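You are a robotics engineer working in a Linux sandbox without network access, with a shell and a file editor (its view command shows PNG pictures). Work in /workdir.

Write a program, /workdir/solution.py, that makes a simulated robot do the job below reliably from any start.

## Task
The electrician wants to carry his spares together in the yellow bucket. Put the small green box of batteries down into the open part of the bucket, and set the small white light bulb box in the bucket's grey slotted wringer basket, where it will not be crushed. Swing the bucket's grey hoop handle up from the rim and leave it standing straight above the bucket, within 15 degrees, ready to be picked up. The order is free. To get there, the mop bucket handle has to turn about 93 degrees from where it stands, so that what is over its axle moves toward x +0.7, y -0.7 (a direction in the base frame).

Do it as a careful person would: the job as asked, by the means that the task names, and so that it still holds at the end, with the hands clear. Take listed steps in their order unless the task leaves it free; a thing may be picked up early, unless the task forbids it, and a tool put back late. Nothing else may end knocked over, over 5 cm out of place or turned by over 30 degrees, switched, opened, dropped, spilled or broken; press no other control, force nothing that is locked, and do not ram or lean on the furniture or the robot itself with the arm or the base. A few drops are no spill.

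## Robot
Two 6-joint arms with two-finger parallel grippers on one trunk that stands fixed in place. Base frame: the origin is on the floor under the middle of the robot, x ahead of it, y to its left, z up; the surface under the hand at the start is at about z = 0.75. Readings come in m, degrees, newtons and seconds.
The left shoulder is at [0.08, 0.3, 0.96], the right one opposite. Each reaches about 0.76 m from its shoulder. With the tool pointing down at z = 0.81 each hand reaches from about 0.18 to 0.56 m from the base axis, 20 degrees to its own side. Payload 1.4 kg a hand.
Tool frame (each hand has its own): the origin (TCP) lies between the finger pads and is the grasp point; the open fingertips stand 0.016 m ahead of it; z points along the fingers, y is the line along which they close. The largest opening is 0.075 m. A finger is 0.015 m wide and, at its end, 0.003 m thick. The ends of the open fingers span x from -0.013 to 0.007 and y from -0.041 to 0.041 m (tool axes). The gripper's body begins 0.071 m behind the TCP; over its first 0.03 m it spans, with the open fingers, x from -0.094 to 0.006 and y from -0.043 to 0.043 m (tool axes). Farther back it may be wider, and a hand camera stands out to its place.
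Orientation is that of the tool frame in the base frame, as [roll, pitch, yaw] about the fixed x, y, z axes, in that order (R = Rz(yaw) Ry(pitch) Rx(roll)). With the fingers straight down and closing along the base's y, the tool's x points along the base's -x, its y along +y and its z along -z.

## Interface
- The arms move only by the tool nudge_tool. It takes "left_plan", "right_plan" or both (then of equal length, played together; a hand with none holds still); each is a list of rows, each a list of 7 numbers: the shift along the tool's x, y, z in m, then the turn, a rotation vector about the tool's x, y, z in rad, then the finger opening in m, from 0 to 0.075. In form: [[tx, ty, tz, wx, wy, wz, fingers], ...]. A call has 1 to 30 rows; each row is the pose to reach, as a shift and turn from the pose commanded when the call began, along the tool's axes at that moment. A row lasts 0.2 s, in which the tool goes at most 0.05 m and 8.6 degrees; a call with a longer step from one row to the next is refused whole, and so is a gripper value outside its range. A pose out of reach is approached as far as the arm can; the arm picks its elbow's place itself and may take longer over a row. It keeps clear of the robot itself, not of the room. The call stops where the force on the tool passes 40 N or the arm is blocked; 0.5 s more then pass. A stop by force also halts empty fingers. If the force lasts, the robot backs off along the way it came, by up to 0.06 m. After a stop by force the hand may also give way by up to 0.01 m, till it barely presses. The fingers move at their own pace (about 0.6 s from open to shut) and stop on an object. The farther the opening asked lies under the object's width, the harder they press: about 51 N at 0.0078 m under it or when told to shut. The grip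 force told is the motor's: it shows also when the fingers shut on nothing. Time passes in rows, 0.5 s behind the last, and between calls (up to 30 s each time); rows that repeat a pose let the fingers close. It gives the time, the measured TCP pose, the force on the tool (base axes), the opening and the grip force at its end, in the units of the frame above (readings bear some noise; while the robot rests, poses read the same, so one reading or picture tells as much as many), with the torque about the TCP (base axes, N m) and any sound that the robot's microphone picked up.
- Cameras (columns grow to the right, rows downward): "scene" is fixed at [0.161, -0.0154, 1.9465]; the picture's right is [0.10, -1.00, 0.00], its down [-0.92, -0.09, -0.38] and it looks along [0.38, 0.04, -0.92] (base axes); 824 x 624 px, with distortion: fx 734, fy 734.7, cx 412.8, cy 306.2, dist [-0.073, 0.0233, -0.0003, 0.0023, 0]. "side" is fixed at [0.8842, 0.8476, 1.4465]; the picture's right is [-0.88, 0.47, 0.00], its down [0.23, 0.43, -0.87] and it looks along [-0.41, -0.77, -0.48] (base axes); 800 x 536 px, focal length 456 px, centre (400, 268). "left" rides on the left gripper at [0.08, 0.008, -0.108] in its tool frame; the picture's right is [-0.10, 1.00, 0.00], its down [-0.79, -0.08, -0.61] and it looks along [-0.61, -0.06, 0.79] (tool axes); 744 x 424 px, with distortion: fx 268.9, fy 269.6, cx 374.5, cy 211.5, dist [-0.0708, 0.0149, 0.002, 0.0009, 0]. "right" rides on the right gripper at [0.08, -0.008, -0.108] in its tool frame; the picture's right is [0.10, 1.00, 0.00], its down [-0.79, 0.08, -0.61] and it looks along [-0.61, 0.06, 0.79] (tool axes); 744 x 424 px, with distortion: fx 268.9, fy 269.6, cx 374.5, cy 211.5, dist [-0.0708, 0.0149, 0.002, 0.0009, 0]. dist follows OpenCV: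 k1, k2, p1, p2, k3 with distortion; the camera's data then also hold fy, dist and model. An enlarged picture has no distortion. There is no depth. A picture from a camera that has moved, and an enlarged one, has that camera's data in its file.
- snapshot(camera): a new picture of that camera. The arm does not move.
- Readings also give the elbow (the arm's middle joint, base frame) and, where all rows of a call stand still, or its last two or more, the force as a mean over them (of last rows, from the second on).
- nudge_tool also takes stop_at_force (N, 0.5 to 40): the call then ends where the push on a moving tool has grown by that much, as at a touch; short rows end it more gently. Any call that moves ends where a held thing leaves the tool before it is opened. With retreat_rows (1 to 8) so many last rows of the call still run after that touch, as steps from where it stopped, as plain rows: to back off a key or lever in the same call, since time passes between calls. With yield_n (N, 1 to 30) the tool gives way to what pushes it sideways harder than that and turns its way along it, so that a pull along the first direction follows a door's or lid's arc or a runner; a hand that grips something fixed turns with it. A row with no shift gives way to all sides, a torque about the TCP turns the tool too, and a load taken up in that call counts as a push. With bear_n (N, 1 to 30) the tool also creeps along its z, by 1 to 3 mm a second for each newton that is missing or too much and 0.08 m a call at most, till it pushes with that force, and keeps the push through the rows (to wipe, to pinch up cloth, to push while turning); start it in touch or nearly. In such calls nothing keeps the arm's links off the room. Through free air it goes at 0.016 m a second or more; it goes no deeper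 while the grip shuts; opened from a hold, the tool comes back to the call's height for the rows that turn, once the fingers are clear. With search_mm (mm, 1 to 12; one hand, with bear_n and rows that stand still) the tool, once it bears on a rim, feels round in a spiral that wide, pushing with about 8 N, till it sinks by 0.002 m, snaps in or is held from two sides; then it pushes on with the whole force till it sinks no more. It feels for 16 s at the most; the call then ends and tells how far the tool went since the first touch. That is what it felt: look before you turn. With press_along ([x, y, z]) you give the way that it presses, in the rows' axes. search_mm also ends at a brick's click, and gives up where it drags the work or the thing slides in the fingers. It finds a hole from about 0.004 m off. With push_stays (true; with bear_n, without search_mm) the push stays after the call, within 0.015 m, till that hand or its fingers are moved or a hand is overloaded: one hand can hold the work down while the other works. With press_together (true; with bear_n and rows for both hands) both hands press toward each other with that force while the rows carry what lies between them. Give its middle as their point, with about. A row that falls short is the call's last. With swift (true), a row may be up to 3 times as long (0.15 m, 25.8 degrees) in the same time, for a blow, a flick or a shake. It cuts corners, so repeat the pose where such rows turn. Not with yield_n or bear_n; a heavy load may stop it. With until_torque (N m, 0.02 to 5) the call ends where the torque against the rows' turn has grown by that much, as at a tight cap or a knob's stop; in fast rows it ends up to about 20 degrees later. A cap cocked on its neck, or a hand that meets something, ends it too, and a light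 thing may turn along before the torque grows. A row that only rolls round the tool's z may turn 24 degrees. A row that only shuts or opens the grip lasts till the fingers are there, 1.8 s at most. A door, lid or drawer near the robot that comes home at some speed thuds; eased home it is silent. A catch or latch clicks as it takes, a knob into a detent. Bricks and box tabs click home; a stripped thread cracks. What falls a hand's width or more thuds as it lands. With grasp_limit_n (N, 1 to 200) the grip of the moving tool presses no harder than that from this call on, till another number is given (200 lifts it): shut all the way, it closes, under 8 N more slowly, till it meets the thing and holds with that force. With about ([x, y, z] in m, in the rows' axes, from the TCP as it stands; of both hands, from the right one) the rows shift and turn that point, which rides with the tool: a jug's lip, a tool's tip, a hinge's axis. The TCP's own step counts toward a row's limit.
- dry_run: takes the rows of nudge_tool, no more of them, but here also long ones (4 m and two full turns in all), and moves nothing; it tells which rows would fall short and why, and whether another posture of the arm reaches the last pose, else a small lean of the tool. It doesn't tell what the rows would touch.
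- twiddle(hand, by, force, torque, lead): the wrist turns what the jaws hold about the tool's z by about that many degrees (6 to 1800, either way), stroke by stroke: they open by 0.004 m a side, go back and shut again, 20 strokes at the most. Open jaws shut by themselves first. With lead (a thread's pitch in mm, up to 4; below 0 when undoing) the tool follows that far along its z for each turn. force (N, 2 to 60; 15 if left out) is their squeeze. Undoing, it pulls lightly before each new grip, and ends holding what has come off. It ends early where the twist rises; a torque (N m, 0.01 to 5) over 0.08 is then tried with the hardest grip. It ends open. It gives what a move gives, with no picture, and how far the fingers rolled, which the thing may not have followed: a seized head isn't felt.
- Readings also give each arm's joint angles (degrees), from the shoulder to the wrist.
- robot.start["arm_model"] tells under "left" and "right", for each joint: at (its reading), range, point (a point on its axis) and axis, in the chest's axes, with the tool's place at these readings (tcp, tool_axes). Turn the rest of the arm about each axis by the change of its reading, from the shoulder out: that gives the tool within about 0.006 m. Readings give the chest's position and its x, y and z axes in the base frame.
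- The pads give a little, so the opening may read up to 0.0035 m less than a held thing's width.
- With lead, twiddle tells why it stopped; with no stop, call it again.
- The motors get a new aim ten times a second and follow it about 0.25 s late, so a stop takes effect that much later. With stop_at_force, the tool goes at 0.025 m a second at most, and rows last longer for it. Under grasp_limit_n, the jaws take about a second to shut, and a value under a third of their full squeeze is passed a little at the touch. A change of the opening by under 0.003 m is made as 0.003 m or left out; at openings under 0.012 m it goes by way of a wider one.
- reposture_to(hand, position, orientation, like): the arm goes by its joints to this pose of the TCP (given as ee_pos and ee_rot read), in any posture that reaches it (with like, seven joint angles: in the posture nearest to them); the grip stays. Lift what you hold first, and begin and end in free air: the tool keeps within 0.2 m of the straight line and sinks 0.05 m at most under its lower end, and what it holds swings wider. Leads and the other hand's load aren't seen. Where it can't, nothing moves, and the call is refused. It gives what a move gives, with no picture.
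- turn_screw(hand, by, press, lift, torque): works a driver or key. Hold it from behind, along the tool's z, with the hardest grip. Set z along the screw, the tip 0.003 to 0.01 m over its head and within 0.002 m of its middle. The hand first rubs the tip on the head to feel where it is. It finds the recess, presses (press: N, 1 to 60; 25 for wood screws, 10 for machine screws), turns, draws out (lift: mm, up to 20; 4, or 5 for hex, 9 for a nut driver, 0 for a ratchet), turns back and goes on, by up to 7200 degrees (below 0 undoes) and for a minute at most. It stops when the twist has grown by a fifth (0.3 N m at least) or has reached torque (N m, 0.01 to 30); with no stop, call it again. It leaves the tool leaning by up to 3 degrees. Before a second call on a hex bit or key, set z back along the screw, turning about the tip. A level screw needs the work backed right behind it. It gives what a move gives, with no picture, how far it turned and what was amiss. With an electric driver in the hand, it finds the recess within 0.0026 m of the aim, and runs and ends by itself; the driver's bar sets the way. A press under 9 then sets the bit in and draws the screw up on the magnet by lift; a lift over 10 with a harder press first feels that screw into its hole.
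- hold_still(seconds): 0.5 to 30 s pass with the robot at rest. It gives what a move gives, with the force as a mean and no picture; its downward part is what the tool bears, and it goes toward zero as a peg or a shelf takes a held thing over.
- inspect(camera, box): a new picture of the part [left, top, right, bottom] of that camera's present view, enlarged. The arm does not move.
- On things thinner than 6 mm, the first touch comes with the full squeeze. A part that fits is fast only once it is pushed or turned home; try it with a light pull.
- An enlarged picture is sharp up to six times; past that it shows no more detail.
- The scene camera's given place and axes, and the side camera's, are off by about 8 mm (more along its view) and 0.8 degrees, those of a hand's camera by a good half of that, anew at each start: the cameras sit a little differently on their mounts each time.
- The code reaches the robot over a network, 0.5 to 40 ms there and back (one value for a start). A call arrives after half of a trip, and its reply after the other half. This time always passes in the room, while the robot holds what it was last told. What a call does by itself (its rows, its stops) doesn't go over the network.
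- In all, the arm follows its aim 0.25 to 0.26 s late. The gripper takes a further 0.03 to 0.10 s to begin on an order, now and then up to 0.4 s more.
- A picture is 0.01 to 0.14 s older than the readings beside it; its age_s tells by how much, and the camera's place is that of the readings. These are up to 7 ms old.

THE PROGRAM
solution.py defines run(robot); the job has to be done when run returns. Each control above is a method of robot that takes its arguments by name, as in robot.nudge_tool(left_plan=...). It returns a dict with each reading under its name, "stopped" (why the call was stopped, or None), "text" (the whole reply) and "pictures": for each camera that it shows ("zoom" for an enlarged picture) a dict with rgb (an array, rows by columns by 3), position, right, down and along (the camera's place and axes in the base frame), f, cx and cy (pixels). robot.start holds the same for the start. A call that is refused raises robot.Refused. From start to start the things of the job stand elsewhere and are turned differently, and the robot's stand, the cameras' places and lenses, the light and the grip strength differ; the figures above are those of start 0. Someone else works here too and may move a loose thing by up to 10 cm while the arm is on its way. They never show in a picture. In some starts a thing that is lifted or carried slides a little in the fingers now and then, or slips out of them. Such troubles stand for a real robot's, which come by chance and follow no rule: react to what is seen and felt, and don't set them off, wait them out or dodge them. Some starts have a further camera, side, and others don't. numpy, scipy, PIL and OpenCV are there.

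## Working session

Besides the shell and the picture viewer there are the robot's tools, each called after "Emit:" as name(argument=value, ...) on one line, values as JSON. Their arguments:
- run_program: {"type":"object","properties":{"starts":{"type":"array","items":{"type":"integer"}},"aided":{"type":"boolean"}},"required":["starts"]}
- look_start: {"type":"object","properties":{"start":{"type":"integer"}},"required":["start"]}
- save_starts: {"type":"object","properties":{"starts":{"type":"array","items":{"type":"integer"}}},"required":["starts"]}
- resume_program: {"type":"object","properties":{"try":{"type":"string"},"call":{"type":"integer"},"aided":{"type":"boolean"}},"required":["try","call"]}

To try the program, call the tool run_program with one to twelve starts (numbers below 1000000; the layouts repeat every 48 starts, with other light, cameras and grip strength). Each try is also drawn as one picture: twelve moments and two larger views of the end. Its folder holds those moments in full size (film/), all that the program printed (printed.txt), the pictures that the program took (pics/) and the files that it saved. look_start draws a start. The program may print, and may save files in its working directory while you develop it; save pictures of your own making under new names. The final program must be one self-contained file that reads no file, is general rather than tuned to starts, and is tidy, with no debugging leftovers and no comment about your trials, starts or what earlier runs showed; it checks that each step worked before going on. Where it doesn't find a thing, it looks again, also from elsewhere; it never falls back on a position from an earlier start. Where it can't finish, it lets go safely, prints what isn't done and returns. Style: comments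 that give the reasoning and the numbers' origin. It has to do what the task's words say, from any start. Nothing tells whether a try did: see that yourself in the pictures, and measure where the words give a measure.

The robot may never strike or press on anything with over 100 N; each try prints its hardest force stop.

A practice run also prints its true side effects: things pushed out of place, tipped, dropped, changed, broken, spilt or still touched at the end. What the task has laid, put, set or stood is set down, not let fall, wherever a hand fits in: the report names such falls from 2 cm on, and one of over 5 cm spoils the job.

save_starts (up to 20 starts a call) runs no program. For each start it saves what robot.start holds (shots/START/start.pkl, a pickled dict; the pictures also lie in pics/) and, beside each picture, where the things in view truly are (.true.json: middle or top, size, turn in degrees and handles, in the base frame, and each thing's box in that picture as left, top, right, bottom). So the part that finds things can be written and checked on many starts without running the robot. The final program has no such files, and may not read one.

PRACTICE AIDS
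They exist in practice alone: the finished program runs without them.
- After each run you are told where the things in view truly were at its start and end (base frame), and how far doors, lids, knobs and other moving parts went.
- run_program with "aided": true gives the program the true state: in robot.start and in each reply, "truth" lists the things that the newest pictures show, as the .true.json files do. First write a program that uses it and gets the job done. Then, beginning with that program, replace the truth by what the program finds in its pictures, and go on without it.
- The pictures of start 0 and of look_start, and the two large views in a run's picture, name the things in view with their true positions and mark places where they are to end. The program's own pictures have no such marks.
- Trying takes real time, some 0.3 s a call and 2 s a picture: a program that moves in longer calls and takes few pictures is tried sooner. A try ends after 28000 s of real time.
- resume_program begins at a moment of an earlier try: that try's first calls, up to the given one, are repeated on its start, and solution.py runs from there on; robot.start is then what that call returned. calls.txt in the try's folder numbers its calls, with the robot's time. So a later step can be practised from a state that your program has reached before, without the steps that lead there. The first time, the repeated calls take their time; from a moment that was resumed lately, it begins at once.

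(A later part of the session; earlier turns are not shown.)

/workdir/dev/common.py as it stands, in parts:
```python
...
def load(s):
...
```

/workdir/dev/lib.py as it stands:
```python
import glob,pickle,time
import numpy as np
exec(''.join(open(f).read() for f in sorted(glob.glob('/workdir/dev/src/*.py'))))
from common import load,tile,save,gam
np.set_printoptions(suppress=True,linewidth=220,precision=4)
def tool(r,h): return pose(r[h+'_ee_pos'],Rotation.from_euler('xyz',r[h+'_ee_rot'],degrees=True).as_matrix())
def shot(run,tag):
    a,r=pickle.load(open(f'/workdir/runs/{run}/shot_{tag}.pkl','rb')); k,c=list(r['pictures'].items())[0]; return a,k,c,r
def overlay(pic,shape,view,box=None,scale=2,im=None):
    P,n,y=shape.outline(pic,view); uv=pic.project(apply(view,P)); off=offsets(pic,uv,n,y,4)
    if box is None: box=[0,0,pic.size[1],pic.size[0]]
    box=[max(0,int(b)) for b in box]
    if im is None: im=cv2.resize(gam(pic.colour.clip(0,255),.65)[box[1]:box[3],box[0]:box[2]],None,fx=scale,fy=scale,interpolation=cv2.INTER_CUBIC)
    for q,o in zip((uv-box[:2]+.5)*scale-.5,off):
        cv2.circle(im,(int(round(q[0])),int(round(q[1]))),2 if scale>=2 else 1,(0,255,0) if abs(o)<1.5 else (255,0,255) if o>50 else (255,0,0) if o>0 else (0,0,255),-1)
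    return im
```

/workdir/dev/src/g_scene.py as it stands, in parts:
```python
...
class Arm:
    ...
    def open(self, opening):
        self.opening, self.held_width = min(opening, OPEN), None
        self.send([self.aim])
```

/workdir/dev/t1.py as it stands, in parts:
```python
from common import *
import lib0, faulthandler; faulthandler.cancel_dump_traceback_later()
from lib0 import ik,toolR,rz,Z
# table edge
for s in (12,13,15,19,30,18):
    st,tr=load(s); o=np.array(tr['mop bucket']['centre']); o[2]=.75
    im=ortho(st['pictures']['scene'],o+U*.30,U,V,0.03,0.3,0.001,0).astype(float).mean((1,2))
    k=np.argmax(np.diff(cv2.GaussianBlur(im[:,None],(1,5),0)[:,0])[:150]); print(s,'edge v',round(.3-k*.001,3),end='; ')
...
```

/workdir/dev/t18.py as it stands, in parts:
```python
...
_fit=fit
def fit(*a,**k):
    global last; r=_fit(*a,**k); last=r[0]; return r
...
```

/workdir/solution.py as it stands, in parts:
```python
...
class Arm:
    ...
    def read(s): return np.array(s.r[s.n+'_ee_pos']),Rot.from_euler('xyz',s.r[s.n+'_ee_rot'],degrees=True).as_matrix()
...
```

```bash
cd /workdir/dev; cat src/f_plan.py src/g_scene.py; cat t18.py
```

```text
# ---------------------------------------------------------------- planning

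def blend(count, fine):
    """The matrix that interpolates count rows to a path with fine steps from each to the next."""
    at = np.linspace(0, count - 1, (count - 1) * fine + 1)
    return (1 - np.abs(at[:, None] - np.arange(count))).clip(0)


def optimised(guess, cost, fine=1, stiffness=0.0):
    """The rows of joints near guess for which the cost along their path, and its length, are least.

    cost gives one value for each pose of the path, whatever the other poses are.
    """
    scale = np.array([1.0, 1.5, 3, 3, 2, 4])  # degrees that move the hand about alike
    probes = np.vstack([np.zeros(6), 0.01 * np.diag(scale)])[:, None]
    between = blend(len(guess), fine)

    def value_and_slope(flat):
        x = flat.reshape(-1, 6)
        values = cost(between @ x * scale + probes) / fine
        strides = np.diff(x, axis=0)
        pull = np.diff(np.pad(strides, ((1, 1), (0, 0))), axis=0)
        slope = between.T @ (values[1:] - values[0]).T / 0.01 - 2 * stiffness * pull
        return values[0].sum() + stiffness * (strides ** 2).sum(), slope.ravel()

    # Ten degrees of the elbow's range and four of the others' stay free for sag and friction.
    low, high = (LOW + [4, 4, 10, 4, 4, 4]) / scale, (HIGH - 4) / scale
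    start = np.clip(guess / scale, low, high)
    bounds = np.stack([np.maximum(start - 9, low).ravel(), np.minimum(start + 9, high).ravel()], 1)
    found = minimize(value_and_slope, start.ravel(), jac=True, method="L-BFGS-B", bounds=bounds, options={"maxiter": 80})
    return found.x.reshape(-1, 6) * scale


def least(lengths):
    """The minimum, rounded off over a millimetre so that it has a slope everywhere."""
    lowest = lengths.min(-1)
    return lowest - 0.001 * np.log(np.exp((lowest[..., None] - lengths) / 0.001).sum(-1))


def descent(side, bucket, hoop, opening, load, guess, floor, inside, wish):
    """A path of joints that lowers a held box from over the bucket to a floor, and its least clearance.

    load is the box's points in the tool frame. Arm and box keep as far from the bucket as they
    can, and wish(tool pose in the bucket's frame) is the cost of the pose at which the path ends.
    """
    hand, into = np.vstack([hand_points(side, opening), load]), inverse(bucket)
    heights = np.linspace(1.07, floor, 5 * len(guess) - 4)

    def cost(q):
        points = apply(into, body(q, side, hand))
        gap, lowest = least(bucket_gap(points, hoop, inside)), least(points[..., -len(load):, 2])
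        total = ((0.03 - gap).clip(0) / 0.008) ** 3 + ((lowest - heights) / 0.004) ** 2
        total[..., -1] += 5 * wish(into @ forward(q[..., -1, :], side))
        return total

    path = optimised(guess, cost, fine=5, stiffness=0.1)
    return path, bucket_gap(apply(into, body(blend(len(path), 10) @ path, side, hand)), hoop, inside).min()


# ---------------------------------------------------------------- what the robot knows

class Trouble(Exception):
    """A step has not come out as it should."""


class Scene:
    """One Gaussian belief about each arm's joint offsets, the scene camera's error and the bucket's place.

    The hands lie degrees from where they are read because each joint's zero is off. Every picture of
    the bucket tells of these offsets too, so after a few views a hand finds it within 2 mm or so.
    """
    PARTS = {"left": slice(0, 6), "right": slice(6, 12), "scene": slice(12, 18), "bucket": slice(18, 21)}
    # What the offsets do not explain of a camera's pose: 1.5 mm and 0.3 degrees, anew in each picture.
    VIEW_NOISE = np.diag([0.0015] * 3 + [0.005] * 3) ** 2

    def __init__(self):
        joints = [0.6, 0.6, 0.6, 2, 2, 2]  # degrees: some mm at the shoulder, and the task's 2 to 6 at the hand
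        camera = [0.004, 0.004, 0.009, 0.007, 0.007, 0.007]  # the task's 8 mm and 0.8 degrees, shared among the axes
        self.mean, self.cov = np.zeros(21), np.diag(joints + joints + camera + [1, 1, 180]) ** 2
        self.hoop = HOOP_AT_REST

    def __getitem__(self, part):
        return self.mean[self.PARTS[part]].copy()

    @property
    def bucket(self):
        return standing(self["bucket"])

    def loosen(self, part, spread):
        self.cov[self.PARTS[part], self.PARTS[part]] += np.diag(spread) ** 2

    def expect_bucket(self, place, spread):
        k = self.PARTS["bucket"]
        self.mean[k], self.cov[k], self.cov[:, k] = place, 0, 0
        self.loosen("bucket", spread)

    def fixed_picture(self, data):
        told = told_pose(data)
        return Picture(data, lambda x: told @ nudged(x[self.PARTS["scene"]]))

    def camera(self, picture):
        return picture.camera(self.mean)

    def measure_bucket(self, picture):
        """Learns from a picture of the bucket, and tells whether it shows the bucket about as believed."""
        def view_of(x):
            return inverse(picture.camera(x) @ nudged(x[-6:])) @ standing(x[self.PARTS["bucket"]])

        share, mean, cov = fit(bucket_shape(self.hoop), picture, view_of,
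                               np.r_[self.mean, np.zeros(6)], block_diag(self.cov, self.VIEW_NOISE))
        if share < 0.5:  # a true fit has 0.6 to 0.9 of its outline on edges
            return False
        self.mean, self.cov = mean[:-6], cov[:-6, :-6]
        return True

    def hide_bucket(self, picture):
        faces, _ = bucket_shape(self.hoop).draw(picture, inverse(self.camera(picture)) @ self.bucket)
        picture.hidden[faces >= 0] = 1
        return picture


# ---------------------------------------------------------------- an arm

def dense(path, side, pace):
    """A path of joints cut into steps of at most pace m, and of 170 degrees to the m."""
    out = [path[0]]
    for a, b in zip(path, path[1:]):
        tools = forward(np.linspace(a, b, 9), side)
        strides = np.array([apart(c, d) for c, d in zip(tools, tools[1:])]) / [pace, 170 * pace]
        out += list(np.linspace(a, b, int(8 * strides.max()) + 2)[1:])
    return np.array(out)


class Arm:
    """Moves one arm by its true joints, making up for its offsets, its friction and its sag."""
    FRICTION = np.array([0.25, 0.6, 0.5, 0.5, 0.3, 0.3])  # degrees by which a moving joint trails its aim

    def __init__(self, robot, name, scene):
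        self.robot, self.name, self.scene, self.side = robot, name, scene, 1 if name == "left" else -1
        self.mount = calibrated_mount(Picture(robot.start["pictures"][name]), self.side)
        self.opening, self.held_width = OPEN, None
        self.take(robot.start)
        self.aim, self.lead = self.read, np.zeros(6)

    def take(self, reply):
        rotation = Rotation.from_euler("xyz", reply[f"{self.name}_ee_rot"], degrees=True).as_matrix()
        self.read = joints_for(pose(reply[f"{self.name}_ee_pos"], rotation), self.side)
        self.width = reply[f"{self.name}_grip_width"]

    @property
    def joints(self):
        return self.read + self.scene[self.name]

    @property
    def tool(self):
        return forward(self.joints, self.side)

    @property
    def holding(self):
        return self.held_width is not None and abs(self.width - self.held_width) < 0.012

    def look(self):
        data = self.robot.snapshot(camera=self.name)["pictures"][self.name]
        read, part = self.read, Scene.PARTS[self.name]
        picture = Picture(data, lambda x: forward(read + x[part], self.side) @ self.mount)
        hide_hand(picture, self.mount, self.width)
        return picture

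    def send(self, aims, **options):
        """Plays rows of joint aims; raises Trouble if the arm is stopped or loses what it holds."""
        aims = dense([self.aim, *aims], self.side, 0.047)[1:]  # a row may be 0.05 m and 8.6 degrees
        for first in range(0, len(aims), 30):
            part, back = aims[first:first + 30], inverse(forward(self.aim, self.side))
            rows = [[*map(float, step_of(back @ tool)), float(self.opening)] for tool in forward(part, self.side)]
            reply = self.robot.nudge_tool(**{f"{self.name}_plan": rows}, **options)
            self.take(reply)
            self.aim = part[-1]
            if reply["stopped"] or "out of reach" in reply["text"]:
                self.aim, self.lead = self.read, np.zeros(6)  # the robot has given up the aim that was sent
            if self.held_width is not None and not self.holding:
                self.held_width = None
                raise Trouble(f"the {self.name} hand lost its hold")
            if reply["stopped"]:
                raise Trouble(f"the {self.name} arm was stopped: {reply['stopped']}")

    def follow(self, path, pace=0.035, bound=False):
        """Moves along a path of joints at pace m a row.

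        The aims lead each joint by its friction, and make up for the sag that shows now. A hand
        that is bound to the bucket leaves the sag out, lest it strain ever harder against its hold.
        """
        sag = 0 if bound else self.aim - self.read - self.lead
        path, aims = dense([self.joints, *path], self.side, pace), []
        for before, q in zip(path, path[1:]):
            self.lead = np.clip(self.lead + 8 * (q - before), -self.FRICTION, self.FRICTION)
            aims.append(np.clip(q - self.scene[self.name] + sag + self.lead, LOW, HIGH))
        self.send(aims)

    def line(self, *targets, pace=0.02, bound=False):
        """Moves the tool straight to each of the poses in turn."""
        path, start = [], self.tool
        for target in targets:
            far, angle = apart(start, target)
            count = int(max(far, angle / 170) / (0.95 * pace)) + 1
            step = step_of(inverse(start) @ target)
            path += [joints_for(start @ nudged(step * (k + 1) / count), self.side) for k in range(count)]
            start = target
        self.follow(path, pace, bound)

    def reach(self, target, within=0.003, pace=0.02):
        """Moves straight to a pose and trims what is left; tells by how much it is off in the end."""
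        for _ in range(3):
            self.line(target, pace=pace)
            off = apart(self.tool, target)[0]
            if off < within or off > 0.015:  # so far off, the hand has met something
                break
        return off

    def travel(self, goal):
        """Goes to the joints goal, crossing the table only above all that stands on it."""
        here, there = self.tool[:3, 3], forward(goal, self.side)[:3, 3]
        ends = [q for q, at in ((self.joints, here), (goal, there)) if at[2] < 1.11]
        self.follow([above(q, self.side) for q in ends] + [goal], 0.04 if self.held_width is None else 0.03)

    def relax(self):
        """Aims at where the arm is: it stops pushing, and sinks until what it holds is borne."""
        self.lead = np.zeros(6)
        self.send(np.linspace(self.aim, np.clip(self.read, LOW, HIGH), 4)[1:])

    def grip(self, force, narrowest, widest):
        """Shuts the fingers, and tells whether they hold a thing of the right width."""
        self.opening = 0.0
        self.send([self.aim], grasp_limit_n=force)
        self.held_width = self.width if narrowest < self.width < widest else None
        return self.holding

    def open(self, opening):
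        self.opening, self.held_width = min(opening, OPEN), None
        self.send([self.aim])
from lib import *
def hp(sc,a,c,h,M):
    sg=1 if h=='left' else -1; read=joints_for(tool(a,h),sg); part=Scene.PARTS[h]
    p=Picture(c,lambda x:forward(read+x[part],sg)@M); hide_hand(p,M,a[h+'_grip_width']); return p
_fit=fit
def fit(*a,**k):
    global last; r=_fit(*a,**k); last=r[0]; return r
ims=[]
for run,s in (('011_start22',22),('011_start18',18)):
    st,tr=load(s); sc=Scene(); M={h:calibrated_mount(Picture(st['pictures'][h]),sg) for h,sg in(('left',1),('right',-1))}
    pic=sc.fixed_picture(st['pictures']['scene']); sc.expect_bucket(bucket_guess(pic,sc.camera(pic)),(.02,.02,12)); print(sc.measure_bucket(pic),last,sc['bucket'],tr['mop bucket']['centre'])
    for t in ('v0','v3','v4'):
        a,k,c,r=shot(run,t); print(t,sc.measure_bucket(hp(sc,a,c,k,M[k])),'%.2f'%last,sc['bucket'],sc['left'].round(1))
    t0=time.time(); print('hoop',hoop_angle(pic,inverse(sc.camera(pic))@sc.bucket),time.time()-t0)
    sc.hide_bucket(pic)
    def rep(box,at):
        if at is None: return None
        T=tr[box.name]; k=np.abs(at[2,:3]).argmax(); return ((at[:3,3]-T['centre'])*1e3).round(1),round(wrap(heading(at[:3,0])-T['yaw'],90 if box.band else 180),1),k
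    for box,z,near in ((BATTERY,'bat',(.5,.25)),(BULB,'bul',(.45,-.25))):
        t0=time.time(); c=box.candidates(pic,sc.camera(pic),np.array(near),.42); print(box.name,'%.1fs'%(time.time()-t0),[(round(l,2),rep(box,at)) for l,at in c[:4]])
        zp=sc.fixed_picture(pickle.load(open(f'../runs/{run}/zoom_{z}.pkl','rb'))['pictures']['zoom']); t0=time.time()
        c=box.candidates(zp,sc.camera(zp),c[0][1][:3,3],.03); print('  zoom %.1fs'%(time.time()-t0),[(round(l,2),rep(box,at)) for l,at in c[:3]])
    for t in ('bulb4','bulb6'):
        a,k,c,r=shot(run,t); print(t,sc.measure_bucket(hp(sc,a,c,k,M[k])),'%.2f'%last,sc['bucket'],sc['right'].round(1))
    for t,box in (('bat0',BATTERY),('bat1',BATTERY),('bulb0',BULB),('bulb1',BULB)):
        a,k,c,r=shot(run,t); p=sc.hide_bucket(hp(sc,a,c,k,M[k])); t0=time.time(); near=np.array(tr[box.name]['centre'])+[.02,.02,0]
        cs=box.candidates(p,sc.camera(p),near,.13); at=box.close_up(p,sc.camera(p),near,.13)
        print(t,'%.1fs'%(time.time()-t0),[(round(l,2),rep(box,x)) for l,x in cs[:2]],'->',rep(box,at),at is not None and box.likeness(p,(inverse(sc.camera(p))@at)[None],2.))
        if at is None: at=cs[0][1]
        u=p.project(apply(inverse(sc.camera(p)),at[:3,3])); ims.append(overlay(p,box,inverse(sc.camera(p))@at,[u[0]-100,u[1]-90,u[0]+100,u[1]+90])[::-1,::-1])
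    for t in ('hoop0',):
        a,k,c,r=shot(run,t); print(t,sc.measure_bucket(hp(sc,a,c,k,M[k])),'%.2f'%last,sc['bucket'],sc['left'].round(1))
save('a.png',tile(ims,4))
```

```bash
cd /workdir/dev; export OMP_NUM_THREADS=1; python - <<'E'
s=open('t18.py').read()
s=s.replace("_fit=fit\ndef fit(*a,**k):\n    global last; r=_fit(*a,**k); last=r[0]; return r\n","import lib\n_fit=lib.fit\ndef myfit(*a,**k):\n    global last; r=_fit(*a,**k); last=r[0]; return r\nlib.fit=myfit\n")
open('t18.py','w').write(s)
E
time python t18.py; cat ../solution.py | head -150
```

```text
True 0.8451776649746193 [ 0.546  -0.0509 45.2416] [0.542, -0.059, 0.895]
v0 True 0.79 [ 0.5445 -0.0526 45.3406] [-0.   0.3  0.3  1.8  1.9 -2.6]
v3 True 0.83 [ 0.5427 -0.0524 45.4296] [-0.   0.2  0.   2.2  1.7 -2.7]
v4 True 0.77 [ 0.543  -0.0523 45.2937] [-0.2  0.4  0.   2.2  1.5 -2.9]
hoop 87.0 0.1781156063079834
battery box 0.4s [(np.float64(0.64), (array([ 4.8, 14.1,  0. ]), np.float64(-1.8), np.int64(2))), (np.float64(0.52), (array([ 3.9, 11.8,  0. ]), np.float64(-2.1), np.int64(2))), (np.float64(0.5), (array([ 13.8,  21. , -10. ]), np.float64(-2.7), np.int64(1))), (np.float64(0.41), (array([ 24.1, -12.8,   0. ]), np.float64(2.2), np.int64(2)))]
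  zoom 0.4s [(np.float64(0.77), (array([ 4.2, 12.9,  0. ]), np.float64(-0.0), np.int64(2))), (np.float64(0.59), (array([-2.6,  6.9,  0. ]), np.float64(0.0), np.int64(2))), (np.float64(0.52), (array([ 12.9,  21.1, -10. ]), np.float64(-2.5), np.int64(1)))]
bulb box 4.5s [(np.float64(0.47), (array([-10.1,  18.9,   0. ]), np.float64(-1.5), np.int64(2))), (np.float64(0.43), (array([  61.9, -214.2,    0. ]), np.float64(-30.3), np.int64(2))), (np.float64(0.39), (array([  58.1, -222.5,  -25. ]), np.float64(-43.7), np.int64(1))), (np.float64(0.38), (array([ 150.3, -169. ,    0. ]), np.float64(-44.9), np.int64(2)))]
  zoom 0.4s [(np.float64(0.75), (array([1.2, 6.2, 0. ]), np.float64(-0.0), np.int64(2))), (np.float64(0.55), (array([-7.2, 14.8,  0. ]), np.float64(0.3), np.int64(2))), (np.float64(0.51), (array([ 9.4, 14.3,  0. ]), np.float64(0.8), np.int64(2)))]
bulb4 True 0.70 [ 0.545  -0.0521 45.5055] [ 0.9 -0.8 -0.4 -0.8  0.5 -1.4]
bulb6 True 0.93 [ 0.5463 -0.0517 45.66  ] [ 1.2 -0.8 -0.4 -1.1  0.9 -1.3]
bat0 1.5s [(np.float64(0.52), (array([-9.5, 17. ,  0. ]), np.float64(-25.5), np.int64(2))), (np.float64(0.41), (array([20.2, 18.4,  0. ]), np.float64(-0.7), np.int64(2)))] -> (array([ 3.9, 14. , -7.1]), np.float64(-0.8), np.int64(2)) [0.6668]
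bat1 1.7s [(np.float64(0.58), (array([-9.3, 17.4,  0. ]), np.float64(-25.7), np.int64(2))), (np.float64(0.55), (array([-28.6,   9.7,   0. ]), np.float64(-39.2), np.int64(2)))] -> (array([-7.1, 13.5, -1.6]), np.float64(2.4), np.int64(2)) [0.7349]
bulb0 1.8s [(np.float64(0.77), (array([5.4, 3.6, 0. ]), np.float64(0.3), np.int64(2))), (np.float64(0.42), (array([78.9, 51. ,  0. ]), np.float64(3.0), np.int64(2)))] -> (array([5. , 3.9, 0.2]), np.float64(1.2), np.int64(2)) [0.7849]
bulb1 2.2s [(np.float64(0.77), (array([7.2, 4.5, 0. ]), np.float64(3.0), np.int64(2))), (np.float64(0.43), (array([ 7.3, -5.3,  0. ]), np.float64(-17.5), np.int64(2)))] -> (array([7.2, 3.6, 0.3]), np.float64(1.0), np.int64(2)) [0.7884]
hoop0 True 0.85 [ 0.5461 -0.0516 45.6733] [-0.3  0.8 -0.4  2.1  1.7 -2.7]
True 0.8275862068965517 [ 0.6473 -0.0335 44.8574] [0.648, -0.024, 0.895]
v0 True 0.77 [ 0.6452 -0.0277 44.6858] [0.1 0.1 0.  1.3 0.4 0.4]
v3 True 0.85 [ 0.6449 -0.0265 44.7303] [0.3 0.  0.  1.4 0.6 0.3]
v4 True 0.76 [ 0.6457 -0.0265 44.7034] [0.3 0.1 0.  1.3 0.6 0.3]
hoop 70.5 0.21018624305725098
battery box 0.5s [(np.float64(0.53), (array([0.1, 0.1, 0. ]), np.float64(2.6), np.int64(2))), (np.float64(0.37), (array([ -5.7, -10.8,   0. ]), np.float64(-14.2), np.int64(2))), (np.float64(0.36), (array([  5.2,  -5.7, -10. ]), np.float64(-25.6), np.int64(1))), (np.float64(0.31), (array([-2.5, 10.3, 10. ]), np.float64(7.1), np.int64(0)))]
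  zoom 0.5s [(np.float64(0.66), (array([ 0.3, -2.6,  0. ]), np.float64(-1.2), np.int64(2))), (np.float64(0.48), (array([ 21.1, -11.2,   0. ]), np.float64(89.8), np.int64(2))), (np.float64(0.47), (array([-5.7, 20. ,  0. ]), np.float64(88.4), np.int64(2)))]
bulb box 3.0s [(np.float64(0.67), (array([-3.8, -5.2,  0. ]), np.float64(-1.8), np.int64(2))), (np.float64(0.42), (array([ -2.1,  -1.2, -25. ]), np.float64(-2.2), np.int64(1))), (np.float64(0.4), (array([ -1.9,  -1.1, -25. ]), np.float64(-2.3), np.int64(1))), (np.float64(0.37), (array([-24.3, -21.3, -25. ]), np.float64(-2.7), np.int64(1)))]
  zoom 0.4s [(np.float64(0.75), (array([-2.4, -4.2,  0. ]), np.float64(-0.8), np.int64(2))), (np.float64(0.49), (array([-14.3, -14.3,   0. ]), np.float64(-1.4), np.int64(2))), (np.float64(0.42), (array([12.2,  8. ,  0. ]), np.float64(-10.2), np.int64(2)))]
bulb4 True 0.60 [ 0.6449 -0.0268 44.5642] [-0.2  0.4  0.3  1.4  0.4 -4. ]
bulb6 True 0.86 [ 0.6448 -0.0272 44.5458] [-0.2  0.3  0.2  1.8  0.7 -3.9]
bat0 1.6s [(np.float64(0.65), (array([-2.6, -3.5,  0. ]), np.float64(-0.6), np.int64(2))), (np.float64(0.44), (array([26. , -1.1,  0. ]), np.float64(1.1), np.int64(2)))] -> (array([-1.3, -3.8, -1.5]), np.float64(-1.2), np.int64(2)) [0.6641]
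bat1 1.6s [(np.float64(0.59), (array([1.8, 2.2, 0. ]), np.float64(-32.4), np.int64(2))), (np.float64(0.51), (array([-21.2,  -4.3,   0. ]), np.float64(-43.2), np.int64(2)))] -> (array([3.2, 1.2, 2.2]), np.float64(-35.5), np.int64(2)) [0.5541]
bulb0 1.5s [(np.float64(0.9), (array([-5.1, -3.1,  0. ]), np.float64(2.3), np.int64(2))), (np.float64(0.43), (array([10.6, 10.6,  0. ]), np.float64(-2.2), np.int64(2)))] -> (array([-4.3, -3.6, -0.2]), np.float64(0.1), np.int64(2)) [0.8878]
bulb1 1.6s [(np.float64(0.83), (array([-5.5, -3. ,  0. ]), np.float64(0.1), np.int64(2))), (np.float64(0.53), (array([ 12.8,  12.4, -25. ]), np.float64(-1.6), np.int64(1)))] -> (array([-4.9, -2.2, -0.7]), np.float64(0.4), np.int64(2)) [0.8421]
hoop0 True 0.84 [ 0.6452 -0.0279 44.6295] [ 0.4  0.2 -0.   1.2  0.6  0.4]
import numpy as np, pickle, cv2, faulthandler, sys
faulthandler.dump_traceback_later(1200, exit=True, file=sys.__stderr__)
from scipy.spatial.transform import Rotation as Rot
def rx(a): return Rot.from_rotvec([a,0,0]).as_matrix()
def ry(a): return Rot.from_rotvec([0,a,0]).as_matrix()
def rz(a): return Rot.from_rotvec([0,0,a]).as_matrix()
U=np.array([.7071,.7071,0]); V=np.array([-.7071,.7071,0]); Z=np.array([0,0,1.])
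def fk(q,sg=1):
    q=np.radians(np.asarray(q,float))
    R1=rz(-sg*q[0]); S=np.array([0.06,0.3*sg,0.96])+R1@np.array([0.02,0,0])
    E=S+R1@ry(q[1])@np.array([0,0,.264]); W=E+R1@ry(q[1]+q[2])@np.array([-0.06,0,0.245])
    R4=R1@ry(q[1]+q[2]+q[3]); X=W+R4@np.array([0,0,0.0739])
    R6=R4@rx(-sg*(q[4]-np.pi/2))@rz(-sg*q[5])
    return X+R6@np.array([0.044,0,0.1665]),R6
def ik(p,R,sg=1):
    X=p-R@np.array([0.044,0,0.1665])-[0.06,0.3*sg,0.96]
    a=np.arctan2(X[1],X[0]); M=rz(-a)@R
    ph=np.arctan2(M[0,2],M[2,2])%(2*np.pi); b=-np.arcsin(M[1,2]); c=np.arctan2(M[1,0],M[1,1])
    r=np.hypot(X[0],X[1])-.02-.0739*np.sin(ph); h=X[2]-.0739*np.cos(ph)
    L1,L2=.264,np.hypot(.06,.245); ce=(r*r+h*h-L1*L1-L2*L2)/(2*L1*L2)
    if abs(ce)>1: return None
    e=np.arccos(ce); q2=np.arctan2(r,h)-np.arctan2(L2*np.sin(e),L1+L2*np.cos(e)); q3=e+np.arctan2(.06,.245)
    return np.degrees([-sg*a,q2,q3,ph-q2-q3,np.pi/2-sg*b,-sg*c])
def toolR(az,tilt,roll=0):
    return rz(np.radians(az))@ry(np.radians(180-tilt))@rz(np.radians(roll))
class Arm:
    def __init__(s,robot,name):
        s.robot=robot; s.n=name; s.sg=1 if name=='left' else -1; s.r=robot.start; s.w=.075; s.p,s.R=s.read()
    def read(s): return np.array(s.r[s.n+'_ee_pos']),Rot.from_euler('xyz',s.r[s.n+'_ee_rot'],degrees=True).as_matrix()
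    def q(s): return np.array(s.r[s.n+'_joint angles'])[[0,1,3,4,5,6]]
    def log(s,tag=''):
        p,R=s.read(); r=s.r
        print(tag,'t',r['t'],'p',p,'err',((p-s.p)*1000).round(1),'rot',np.degrees(Rot.from_matrix(R@s.R.T).as_rotvec()).round(1),'F',r[s.n+'_wrist_force'],'w',r[s.n+'_grip_width'],r[s.n+'_grasp_force'],'q',s.q(),r['stopped'] or '',{k:v for k,v in r.items() if not k.startswith(('left_','right_','chest','left joints','right joints')) and k not in('t','text','pictures','stopped','truth')} or '')
    def repost(s,p,R):
        s.r=s.robot.reposture_to(hand=s.n,position=list(p),orientation=list(Rot.from_matrix(R).as_euler('xyz',degrees=True))); s.p,s.R=np.array(p),R; s.log('repost')
    def play(s,poses,tag='',**kw):
        for i in range(0,len(poses),30):
            ch=poses[i:i+30]
            rows=[[*map(float,s.R.T@(p-s.p)),*map(float,Rot.from_matrix(s.R.T@R).as_rotvec()),s.w] for p,R in ch]
            s.r=s.robot.nudge_tool(**{s.n+'_plan':rows},**kw); s.p,s.R=ch[-1]; s.log(tag)
            if s.r['stopped']: s.p,s.R=s.read(); return False
        return True
    def line(s,p,R=None,step=.025,turn=6,tag='line',**kw):
        R=s.R if R is None else R; p=np.array(p); w=Rot.from_matrix(s.R.T@R).as_rotvec()
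        n=int(max(1,np.ceil(np.linalg.norm(p-s.p)/step),np.ceil(np.degrees(np.linalg.norm(w))/turn)))
        return s.play([(s.p+(p-s.p)*k/n,s.R@Rot.from_rotvec(w*k/n).as_matrix()) for k in range(1,n+1)],tag,**kw)
    def joint(s,q,step=.03,turn=6,tag='joint',**kw):
        q0=ik(s.p,s.R,s.sg)
        if q0 is None or q is None: raise RuntimeError('out of reach')
        q=np.array(q,float)
        for n in range(1,90):
            ps=[fk(q0+(q-q0)*k/n,s.sg) for k in range(n+1)]
            if all(np.linalg.norm(a[0]-b[0])<step and np.degrees(Rot.from_matrix(a[1].T@b[1]).magnitude())<turn for a,b in zip(ps,ps[1:])): break
        return s.play(ps[1:],tag,**kw)
    def grip(s,w,n=1,**kw):
        s.w=w; return s.play([(s.p,s.R)]*n,'grip',**kw)
def truth(r):
    t={}
    for x in r['truth']:
        t['goal' if 'top' in x and x['name']=='mop bucket' else x['name']]=x
    return t
def bframe(r):
    t=truth(r)['mop bucket']; return np.array(t['centre'])*[1,1,0],np.radians(t['yaw']+180)
def settle(A,p,R,n=2,tag='settle'):
    for _ in range(n):
        pm,Rm=A.read(); A.line(A.p+(p-pm),R@Rm.T@A.R,tag=tag)
def rimpose(B,yaw,psi=25,tilt=58,z=1.012):
    a,b=.182,.133; t=np.arctan(b/a*np.tan(np.radians(psi)))
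    return B+rz(yaw)@[a*np.cos(t),b*np.sin(t),z],toolR(np.degrees(yaw)+psi-90,tilt)
from scipy.optimize import least_squares
def viewq(target,q5,q6,dist,z):
    def f(x):
        p,R=fk([*x,q5,q6]); c=p+R@[.08,.008,-.108]; d=R.T@(target-c); n=np.linalg.norm(d)
        return np.r_[(d/n-[-.27,-.03,.96])*3,n-dist,c[2]-z,max(0,x[3]-82)*.02]
    return [*least_squares(f,[25,10,60,70],bounds=([-20,-40,35,-80],[70,70,160,85]),max_nfev=60).x,q5,q6]
def bulbposes(b,B,yaw):
    c=B+rz(yaw)@[-.065,0,0]; d=c-[.06,-.3,0]; az=np.degrees(np.arctan2(d[1],d[0])); n=d/np.linalg.norm(d)
    for t in range(28,50,2):
        p=c-n*.03+Z*.995; q=ik(p,toolR(az,t),-1)
        if q is not None and q[2]>40: break
    return b-U*.012+Z*.036,toolR(45,t),p,toolR(az,t),t
def easy(p,az,t0,sg):
    for t in range(t0,90,2):
        q=ik(p,toolR(az,t),sg)
        if q is not None and q[2]>35 and q[3]<82: return q
def run(robot):
    L=Arm(robot,'left'); A=Arm(robot,'right'); B,yaw=bframe(robot.start); tr=truth(robot.start)
    def shot(cam,tag,arm=L):
        r=robot.snapshot(camera=cam); t=truth(r); b=t.get('mop bucket'); h=t.get('mop bucket handle')
        print('SHOT',tag,b and (b['centre'],b['yaw'],b['tilt']),h and h['now'],t.get('bulb box',{}).get('centre')); pickle.dump((arm.r,r),open(f'shot_{tag}.pkl','wb')); return r
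    for n in ('battery box','bulb box'):
        x=[t for t in robot.start['truth'] if t['name']==n][0]; c=robot.start['pictures']['scene']; P=np.array(x['centre'])-c['position']
        u,v=c['cx']+c['f']*(P@c['right'])/(P@c['along']),c['cy']+c['f']*(P@c['down'])/(P@c['along'])
        pickle.dump(robot.inspect(camera='scene',box=[max(0,int(u-80)),max(0,int(v-60)),min(823,int(u+80)),min(623,int(v+60))]),open(f'zoom_{n[:3]}.pkl','wb'))
    b=np.array(tr['battery box']['centre']); d=b-[.06,.3,0]; az=np.degrees(np.arctan2(d[1],d[0]))
    L.joint(ik(L.p+Z*.1,L.R))
    for k,(back,z,t) in enumerate([(.12,.90,45),(.08,.85,60)]):
        L.joint(ik(b*[1,1,0]-rz(np.radians(az))[:,0]*back+Z*z,toolR(az,t))); shot('left','bat%d'%k)
    L.joint([0,10,70,55,90,0])
    for k,(q5,q6) in enumerate([(90,0),(90,45),(70,45),(68,85),(110,20)]):
        L.joint(viewq(B+Z*1.0,q5,q6,.36,1.25),step=.045,turn=8); shot('left','v%d'%k)
    L.joint([0,0,75,55,90,0],step=.045,turn=8)
    g,Rg,p,Rp,t=bulbposes(np.array(tr['bulb box']['centre']),B,yaw); print('tilt',t)
    A.line(A.p+Z*.1-[.03,0,0]); A.joint(ik(g-Rg[:,2]*.05+Z*.06,Rg,-1)); shot('right','bulb0',A)
    A.line(g-Rg[:,2]*.05); settle(A,g-Rg[:,2]*.05,Rg,1); r=shot('right','bulb1',A)
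    g,Rg,p,Rp,t=bulbposes(np.array(truth(r)['bulb box']['centre']),B,yaw)
    A.line(g+A.p-A.read()[0],step=.012); shot('right','bulb2',A); A.grip(0,grasp_limit_n=10)
    az=np.degrees(np.arctan2(Rp[1,2],Rp[0,2])); A.line(g+Z*.10-U*.01); A.joint(easy(g+Z*.33-U*.01,45,t,-1)); shot('right','bulb3',A); A.joint(easy(p+Z*.17,az,t,-1)); shot('right','bulb4',A); A.joint(easy(p+Z*.09,az,t,-1))
    A.joint(easy(p+Z*.03,az,t,-1),step=.02); shot('right','bulb5',A); A.line(p-Z*.005,step=.007); A.grip(.07); A.line(A.p-Rp[:,2]*.04); A.joint(easy(p+Z*.12-Rp[:,2]*.05,az,t,-1)); shot('right','bulb6',A)
    A.joint([-10,-10,100,50,90,0],step=.045,turn=8)
    hp=lambda a,r=.143: B+rz(yaw)@[0,r*np.sin(np.radians(a)),.996+r*np.cos(np.radians(a))]
    R=toolR(np.degrees(yaw)-90+5,88,-90); p=hp(93,.154); L.w=.04
    L.joint(ik(p-R[:,2]*.06,R),step=.045,turn=8); settle(L,p-R[:,2]*.06,R,1); shot('left','hoop0')
    off=L.p-L.read()[0]; L.line(p+off,step=.01); shot('left','hoop1'); L.grip(0,grasp_limit_n=15); shot('side','hoop2')
    off=L.p-p
    for a0 in (93,62,31):
        L.play([(hp(a)+off-R[:,2]*.011,R) for a in np.linspace(a0,a0-31,7)[1:]],'hoop'); shot('side','hoop%d'%a0)
    L.grip(.04); L.line(L.p-R[:,2]*.08); shot('left','end'); shot('scene','end2')
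real	0m38.438s
user	0m38.149s
sys	0m0.770s
```

View /workdir/dev/a.png

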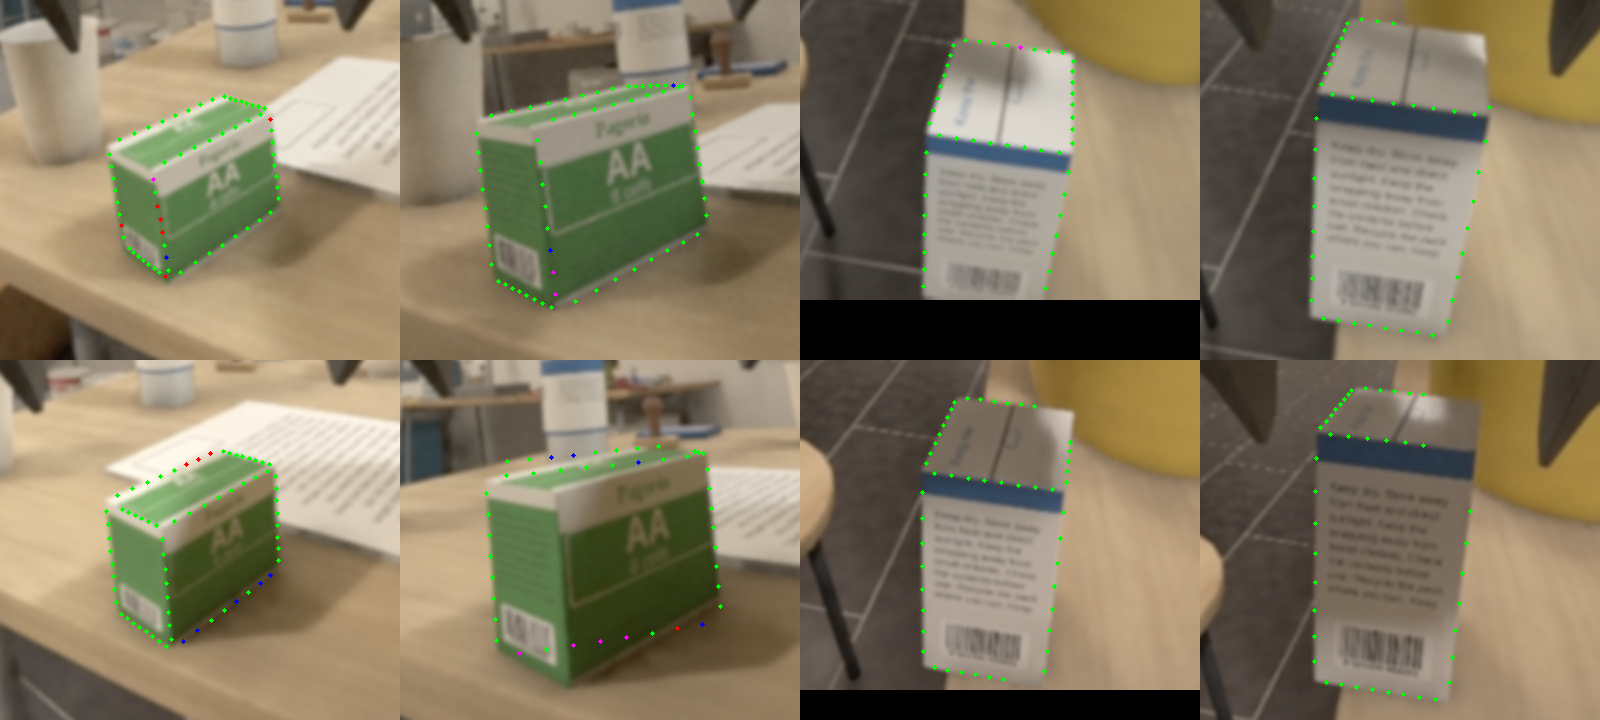

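```bash
cd /workdir; cat shots/0/pics/*scene.true.json | python -c "
import json,sys
d=json.load(sys.stdin)
for x in (d if isinstance(d,list) else d.get('things',d)): print(x)"; ls runs; ls runs/010_start0 | head -40; tail -30 runs/010_start0/printed.txt | cut -c1-260; cat dev/t16.py
```

```text
{'name': 'battery box', 'centre': [0.756, 0.342, 0.78], 'size': [0.08, 0.04, 0.06], 'yaw': 65.0, 'tilt': 0, 'foot_top_z': [0.75, 0.81], 'box': [206, 210, 263, 262]}
{'name': 'mop bucket', 'centre': [0.577, -0.024, 0.895], 'size': [0.376, 0.273, 0.29], 'yaw': -135.0, 'tilt': 0, 'foot_top_z': [0.75, 1.04], 'box': [322, 186, 558, 438]}
{'name': 'bulb box', 'centre': [0.314, -0.151, 0.8], 'size': [0.05, 0.05, 0.1], 'yaw': 45.0, 'tilt': 0, 'foot_top_z': [0.75, 0.85], 'box': [476, 491, 531, 547]}
{'name': 'mop bucket', 'top': [0.531, -0.07, 0.907], 'size': [0.091, 0.091], 'yaw': -135.0}
{'name': 'mop bucket handle', 'centre': [0.512, 0.042, 0.991], 'handles': [[0.476, 0.077, 0.989]], 'moves': 'turns', 'axis': [-0.71, -0.71, 0.0], 'pivot': [0.577, -0.024, 0.996], 'now': 93.0, 'shut_open': [93.0, -93.0], 'box': [314, 199, 539, 430]}
{'name': 'checked napkin', 'centre': [0.349, -0.435, 0.75], 'corners': [[0.3, -0.307, 0.751], [0.221, -0.488, 0.751], [0.402, -0.568, 0.751], [0.481, -0.388, 0.751]], 'top_z': 0.752, 'own_corners': [[0.402, -0.568, 0.751], [0.481, -0.388, 0.751], [0.3, -0.307, 0.751], [0.221, -0.488, 0.751]], 'lies_open': 1.0, 'box': [598, 473, 760, 593]}
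{'name': 'tea flask', 'centre': [0.509, -0.244, 0.862], 'size': [0.084, 0.082, 0.225], 'yaw': 53.0, 'tilt': 0, 'foot_top_z': [0.75, 0.975], 'box': [537, 351, 613, 432]}
{'name': 'flask cap', 'centre': [0.509, -0.244, 0.966], 'size': [0.068, 0.068, 0.024], 'yaw': 53.0, 'tilt': 0, 'foot_top_z': [0.954, 0.978], 'box': [565, 341, 618, 393]}
{'name': 'mug', 'centre': [0.62, -0.496, 0.796], 'size': [0.117, 0.078, 0.092], 'yaw': 83.0, 'tilt': 0, 'foot_top_z': [0.75, 0.842], 'handles': [[0.627, -0.445, 0.802]], 'box': [683, 319, 766, 381]}
004_start0
005_start0
006_start41
007_start41
008_start44
009_start41
010_start0
011_start18
011_start22
calls.txt
film
film.png
pics
printed.txt
shot_a.pkl
shot_b.pkl
shot_deep.pkl
shot_grip114.pkl
shot_grip45.pkl
shot_in0.pkl
shot_in12.pkl
shot_in14.pkl
shot_in3.pkl
shot_in6.pkl
shot_in9.pkl
shot_pre114.pkl
shot_pre45.pkl
shot_swung45.pkl
solution.py
out1 t 48.9 p [0.4816 0.1099 1.0762] err [  2.3  -2.1 -13.8] rot [ 0.   0.8 -0.5] F [-0.8, -0.8, -2.0] w 0.04 0.0 q [19.5 25.  56.1 67.5 86.9 42.5]  
out0 t 49.9 p [0.4824 0.113  1.0975] err [  0.1  -0.4 -12.5] rot [ 0.1  0.8 -0.2] F [6.6, -3.5, 4.1] w 0.04 0.1 q [19.4 23.  55.1 67.  87.7 42.6]  
SHOT b ([0.524, -0.002, 0.895], -66.0, 0) 93.0
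joint t 52.2 p [0.4211 0.1232 1.0624] err [ 17.5  -1.9 -20.2] rot [-16.2  11.7  -4.8] F [1.3, -0.3, 2.5] w 0.0551 0.1 q [ 35.5  24.7  57.4  87.7 127.1  77.6]  {'left hand out of reach, approached as far as the arm can': 'row 9 (row 9: joint 4 at its end (1 is 
settle t 53.0 p [0.4185 0.1247 1.0581] err [ 32.4  -2.4 -44.7] rot [-29.7  22.4  -9. ] F [2.3, -1.1, 1.8] w 0.0551 0.1 q [ 36.8  24.5  59.4  87.6 130.1  79.1]  {'left hand out of reach, approached as far as the arm can': 'row 1 (row 1: joint 4 at its end (1 is
SHOT pre114 ([0.524, -0.002, 0.895], -66.0, 0) 93.0
line t 54.5 p [0.3975 0.1181 1.0128] err [ 15.1 -22.2 -43.9] rot [-29.3  23.   -8.7] F [4.3, -3.5, 3.6] w 0.0551 0.2 q [ 39.5  20.   76.2  78.4 130.4  82.7]  
settle t 55.6 p [0.4135 0.1304 1.0038] err [ 13.9 -29.7 -52.1] rot [-29.9  21.8  -9.1] F [-0.2, 3.0, 1.0] w 0.0551 0.1 q [ 43.1  24.2  79.   79.8 148.   95.1]  
grip t 57.0 p [0.4132 0.1328 1.0034] err [ 13.6 -27.3 -52.5] rot [-29.   22.   -8.9] F [3.0, -2.1, 2.8] w 0.0303 51.3 q [ 43.1  24.3  79.3  80.  148.6  94.9]  
SHOT grip114 ([0.513, -0.008, 0.895], -71.0, 0) 92.8
Traceback (most recent call last):
  File "solution.py", line 101, in run
    swing(B,yaw,B0,yaw0)
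    ~~~~~^^^^^^^^^^^^^^^
  File "solution.py", line 85, in swing
    L.play(ps,'swing')
    ~~~~~~^^^^^^^^^^^^
  File "solution.py", line 40, in play
    s.r=s.robot.nudge_tool(**{s.n+'_plan':rows},**kw); s.p,s.R=ch[-1]; s.log(tag)
        ~~~~~~~~~~~~~~~~~~^^^^^^^^^^^^^^^^^^^^^^^^^^^
Refused: row 1 steps farther than a row can; nothing moved
from lib import *
import sys
exec(open('path1.py').read())
def held(tg,back=.022,up=.012): return inverse(pointing([-back,0,up],0,tg))
def names(n):
    o=[]
    for k,P in (('sleeve',SLEEVE),('m5',MOTORS[:len(MOTORS)-50]),('m4',MOTORS[-50:]),('plate',PALM[:-60]),('barrel',PALM[-60:]),('cam',CAMERA),('finger',np.zeros(12))): o+=[k]*len(P)
    return o+['box']*n
def place(rng,rel,az=-27): return np.r_[shoulder(1)[:2]+rng*np.array([np.cos(np.radians(az)),np.sin(np.radians(az))]),az+rel]
def plan(B,guess,H,verbose=False,w=.048):
    load=apply(H,block(-BATTERY.size/2,BATTERY.size/2,.03)); bucket=standing(B)
    wish=lambda T:((.035-(T@H)[...,0,3]).clip(0)/.01)**2
    path,c=descent(1,bucket,93,w,load,guess,BUCKET_FLOOR,True,wish)
    if verbose:
        N=names(len(load))
        for q in path:
            T=inverse(bucket)@forward(q,1); P=apply(inverse(bucket),body(q,1,np.vstack([hand_points(1,w),load]))); g=bucket_gap(P,93,True)
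            print(q.round(),T[:3,3].round(3),T[:3,2].round(2),T[:3,0].round(2),{k:round(min(x for x,n in zip(g,N) if n==k)*1e3) for k in dict.fromkeys(N) if min(x for x,n in zip(g,N) if n==k)<.02},'low %.3f'%P[:,2].min())
    return path,c
def transfer(path,B0,B1):
    T=standing(B1)@inverse(standing(B0))@forward(path,1); q=np.array([joints_for(t,1) for t in T])
    return optimised(q,lambda q:(((forward(q,1)-T)[...,:3,:]*[.1,.1,.1,1]/.01)**2).sum((-1,-2)))
if __name__=='__main__':
    B=place(.58,142); H=held(60)
    Q=np.array([joints_for(standing(B)@pose(p[:3],Rotation.from_quat(p[3:]).as_matrix()),1) for p in PATH]); 
    Q=np.array([np.interp(np.linspace(-1,14,13),np.arange(15),c) for c in Q.T]).T
    for k in range(3): t0=time.time(); Q,c=plan(B,Q,H,k==2); print(c,time.time()-t0)
    pickle.dump((B,Q),open('t16.pkl','wb'))

    for tg,back,up in ((60,.022,.012),(50,.022,.012),(70,.022,.012),(60,.028,.012),(60,.022,.02),(60,.022,0),(90,.022,0)):
        p,c=plan(B,Q,held(tg,back,up)); p,c2=plan(B,p,held(tg,back,up),w=.04); print(tg,back,up,'%.1f %.1f'%(c*1e3,c2*1e3),flush=True)
    for rng in (.55,.58,.61,.63):
        o=[]
        for rel in (126,134,142,150,158):
            B1=place(rng,rel); p,c=plan(B1,transfer(Q,B,B1),H);  o.append('%d: %.1f'%(rel,c*1e3))
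        print(rng,o,flush=True)
```

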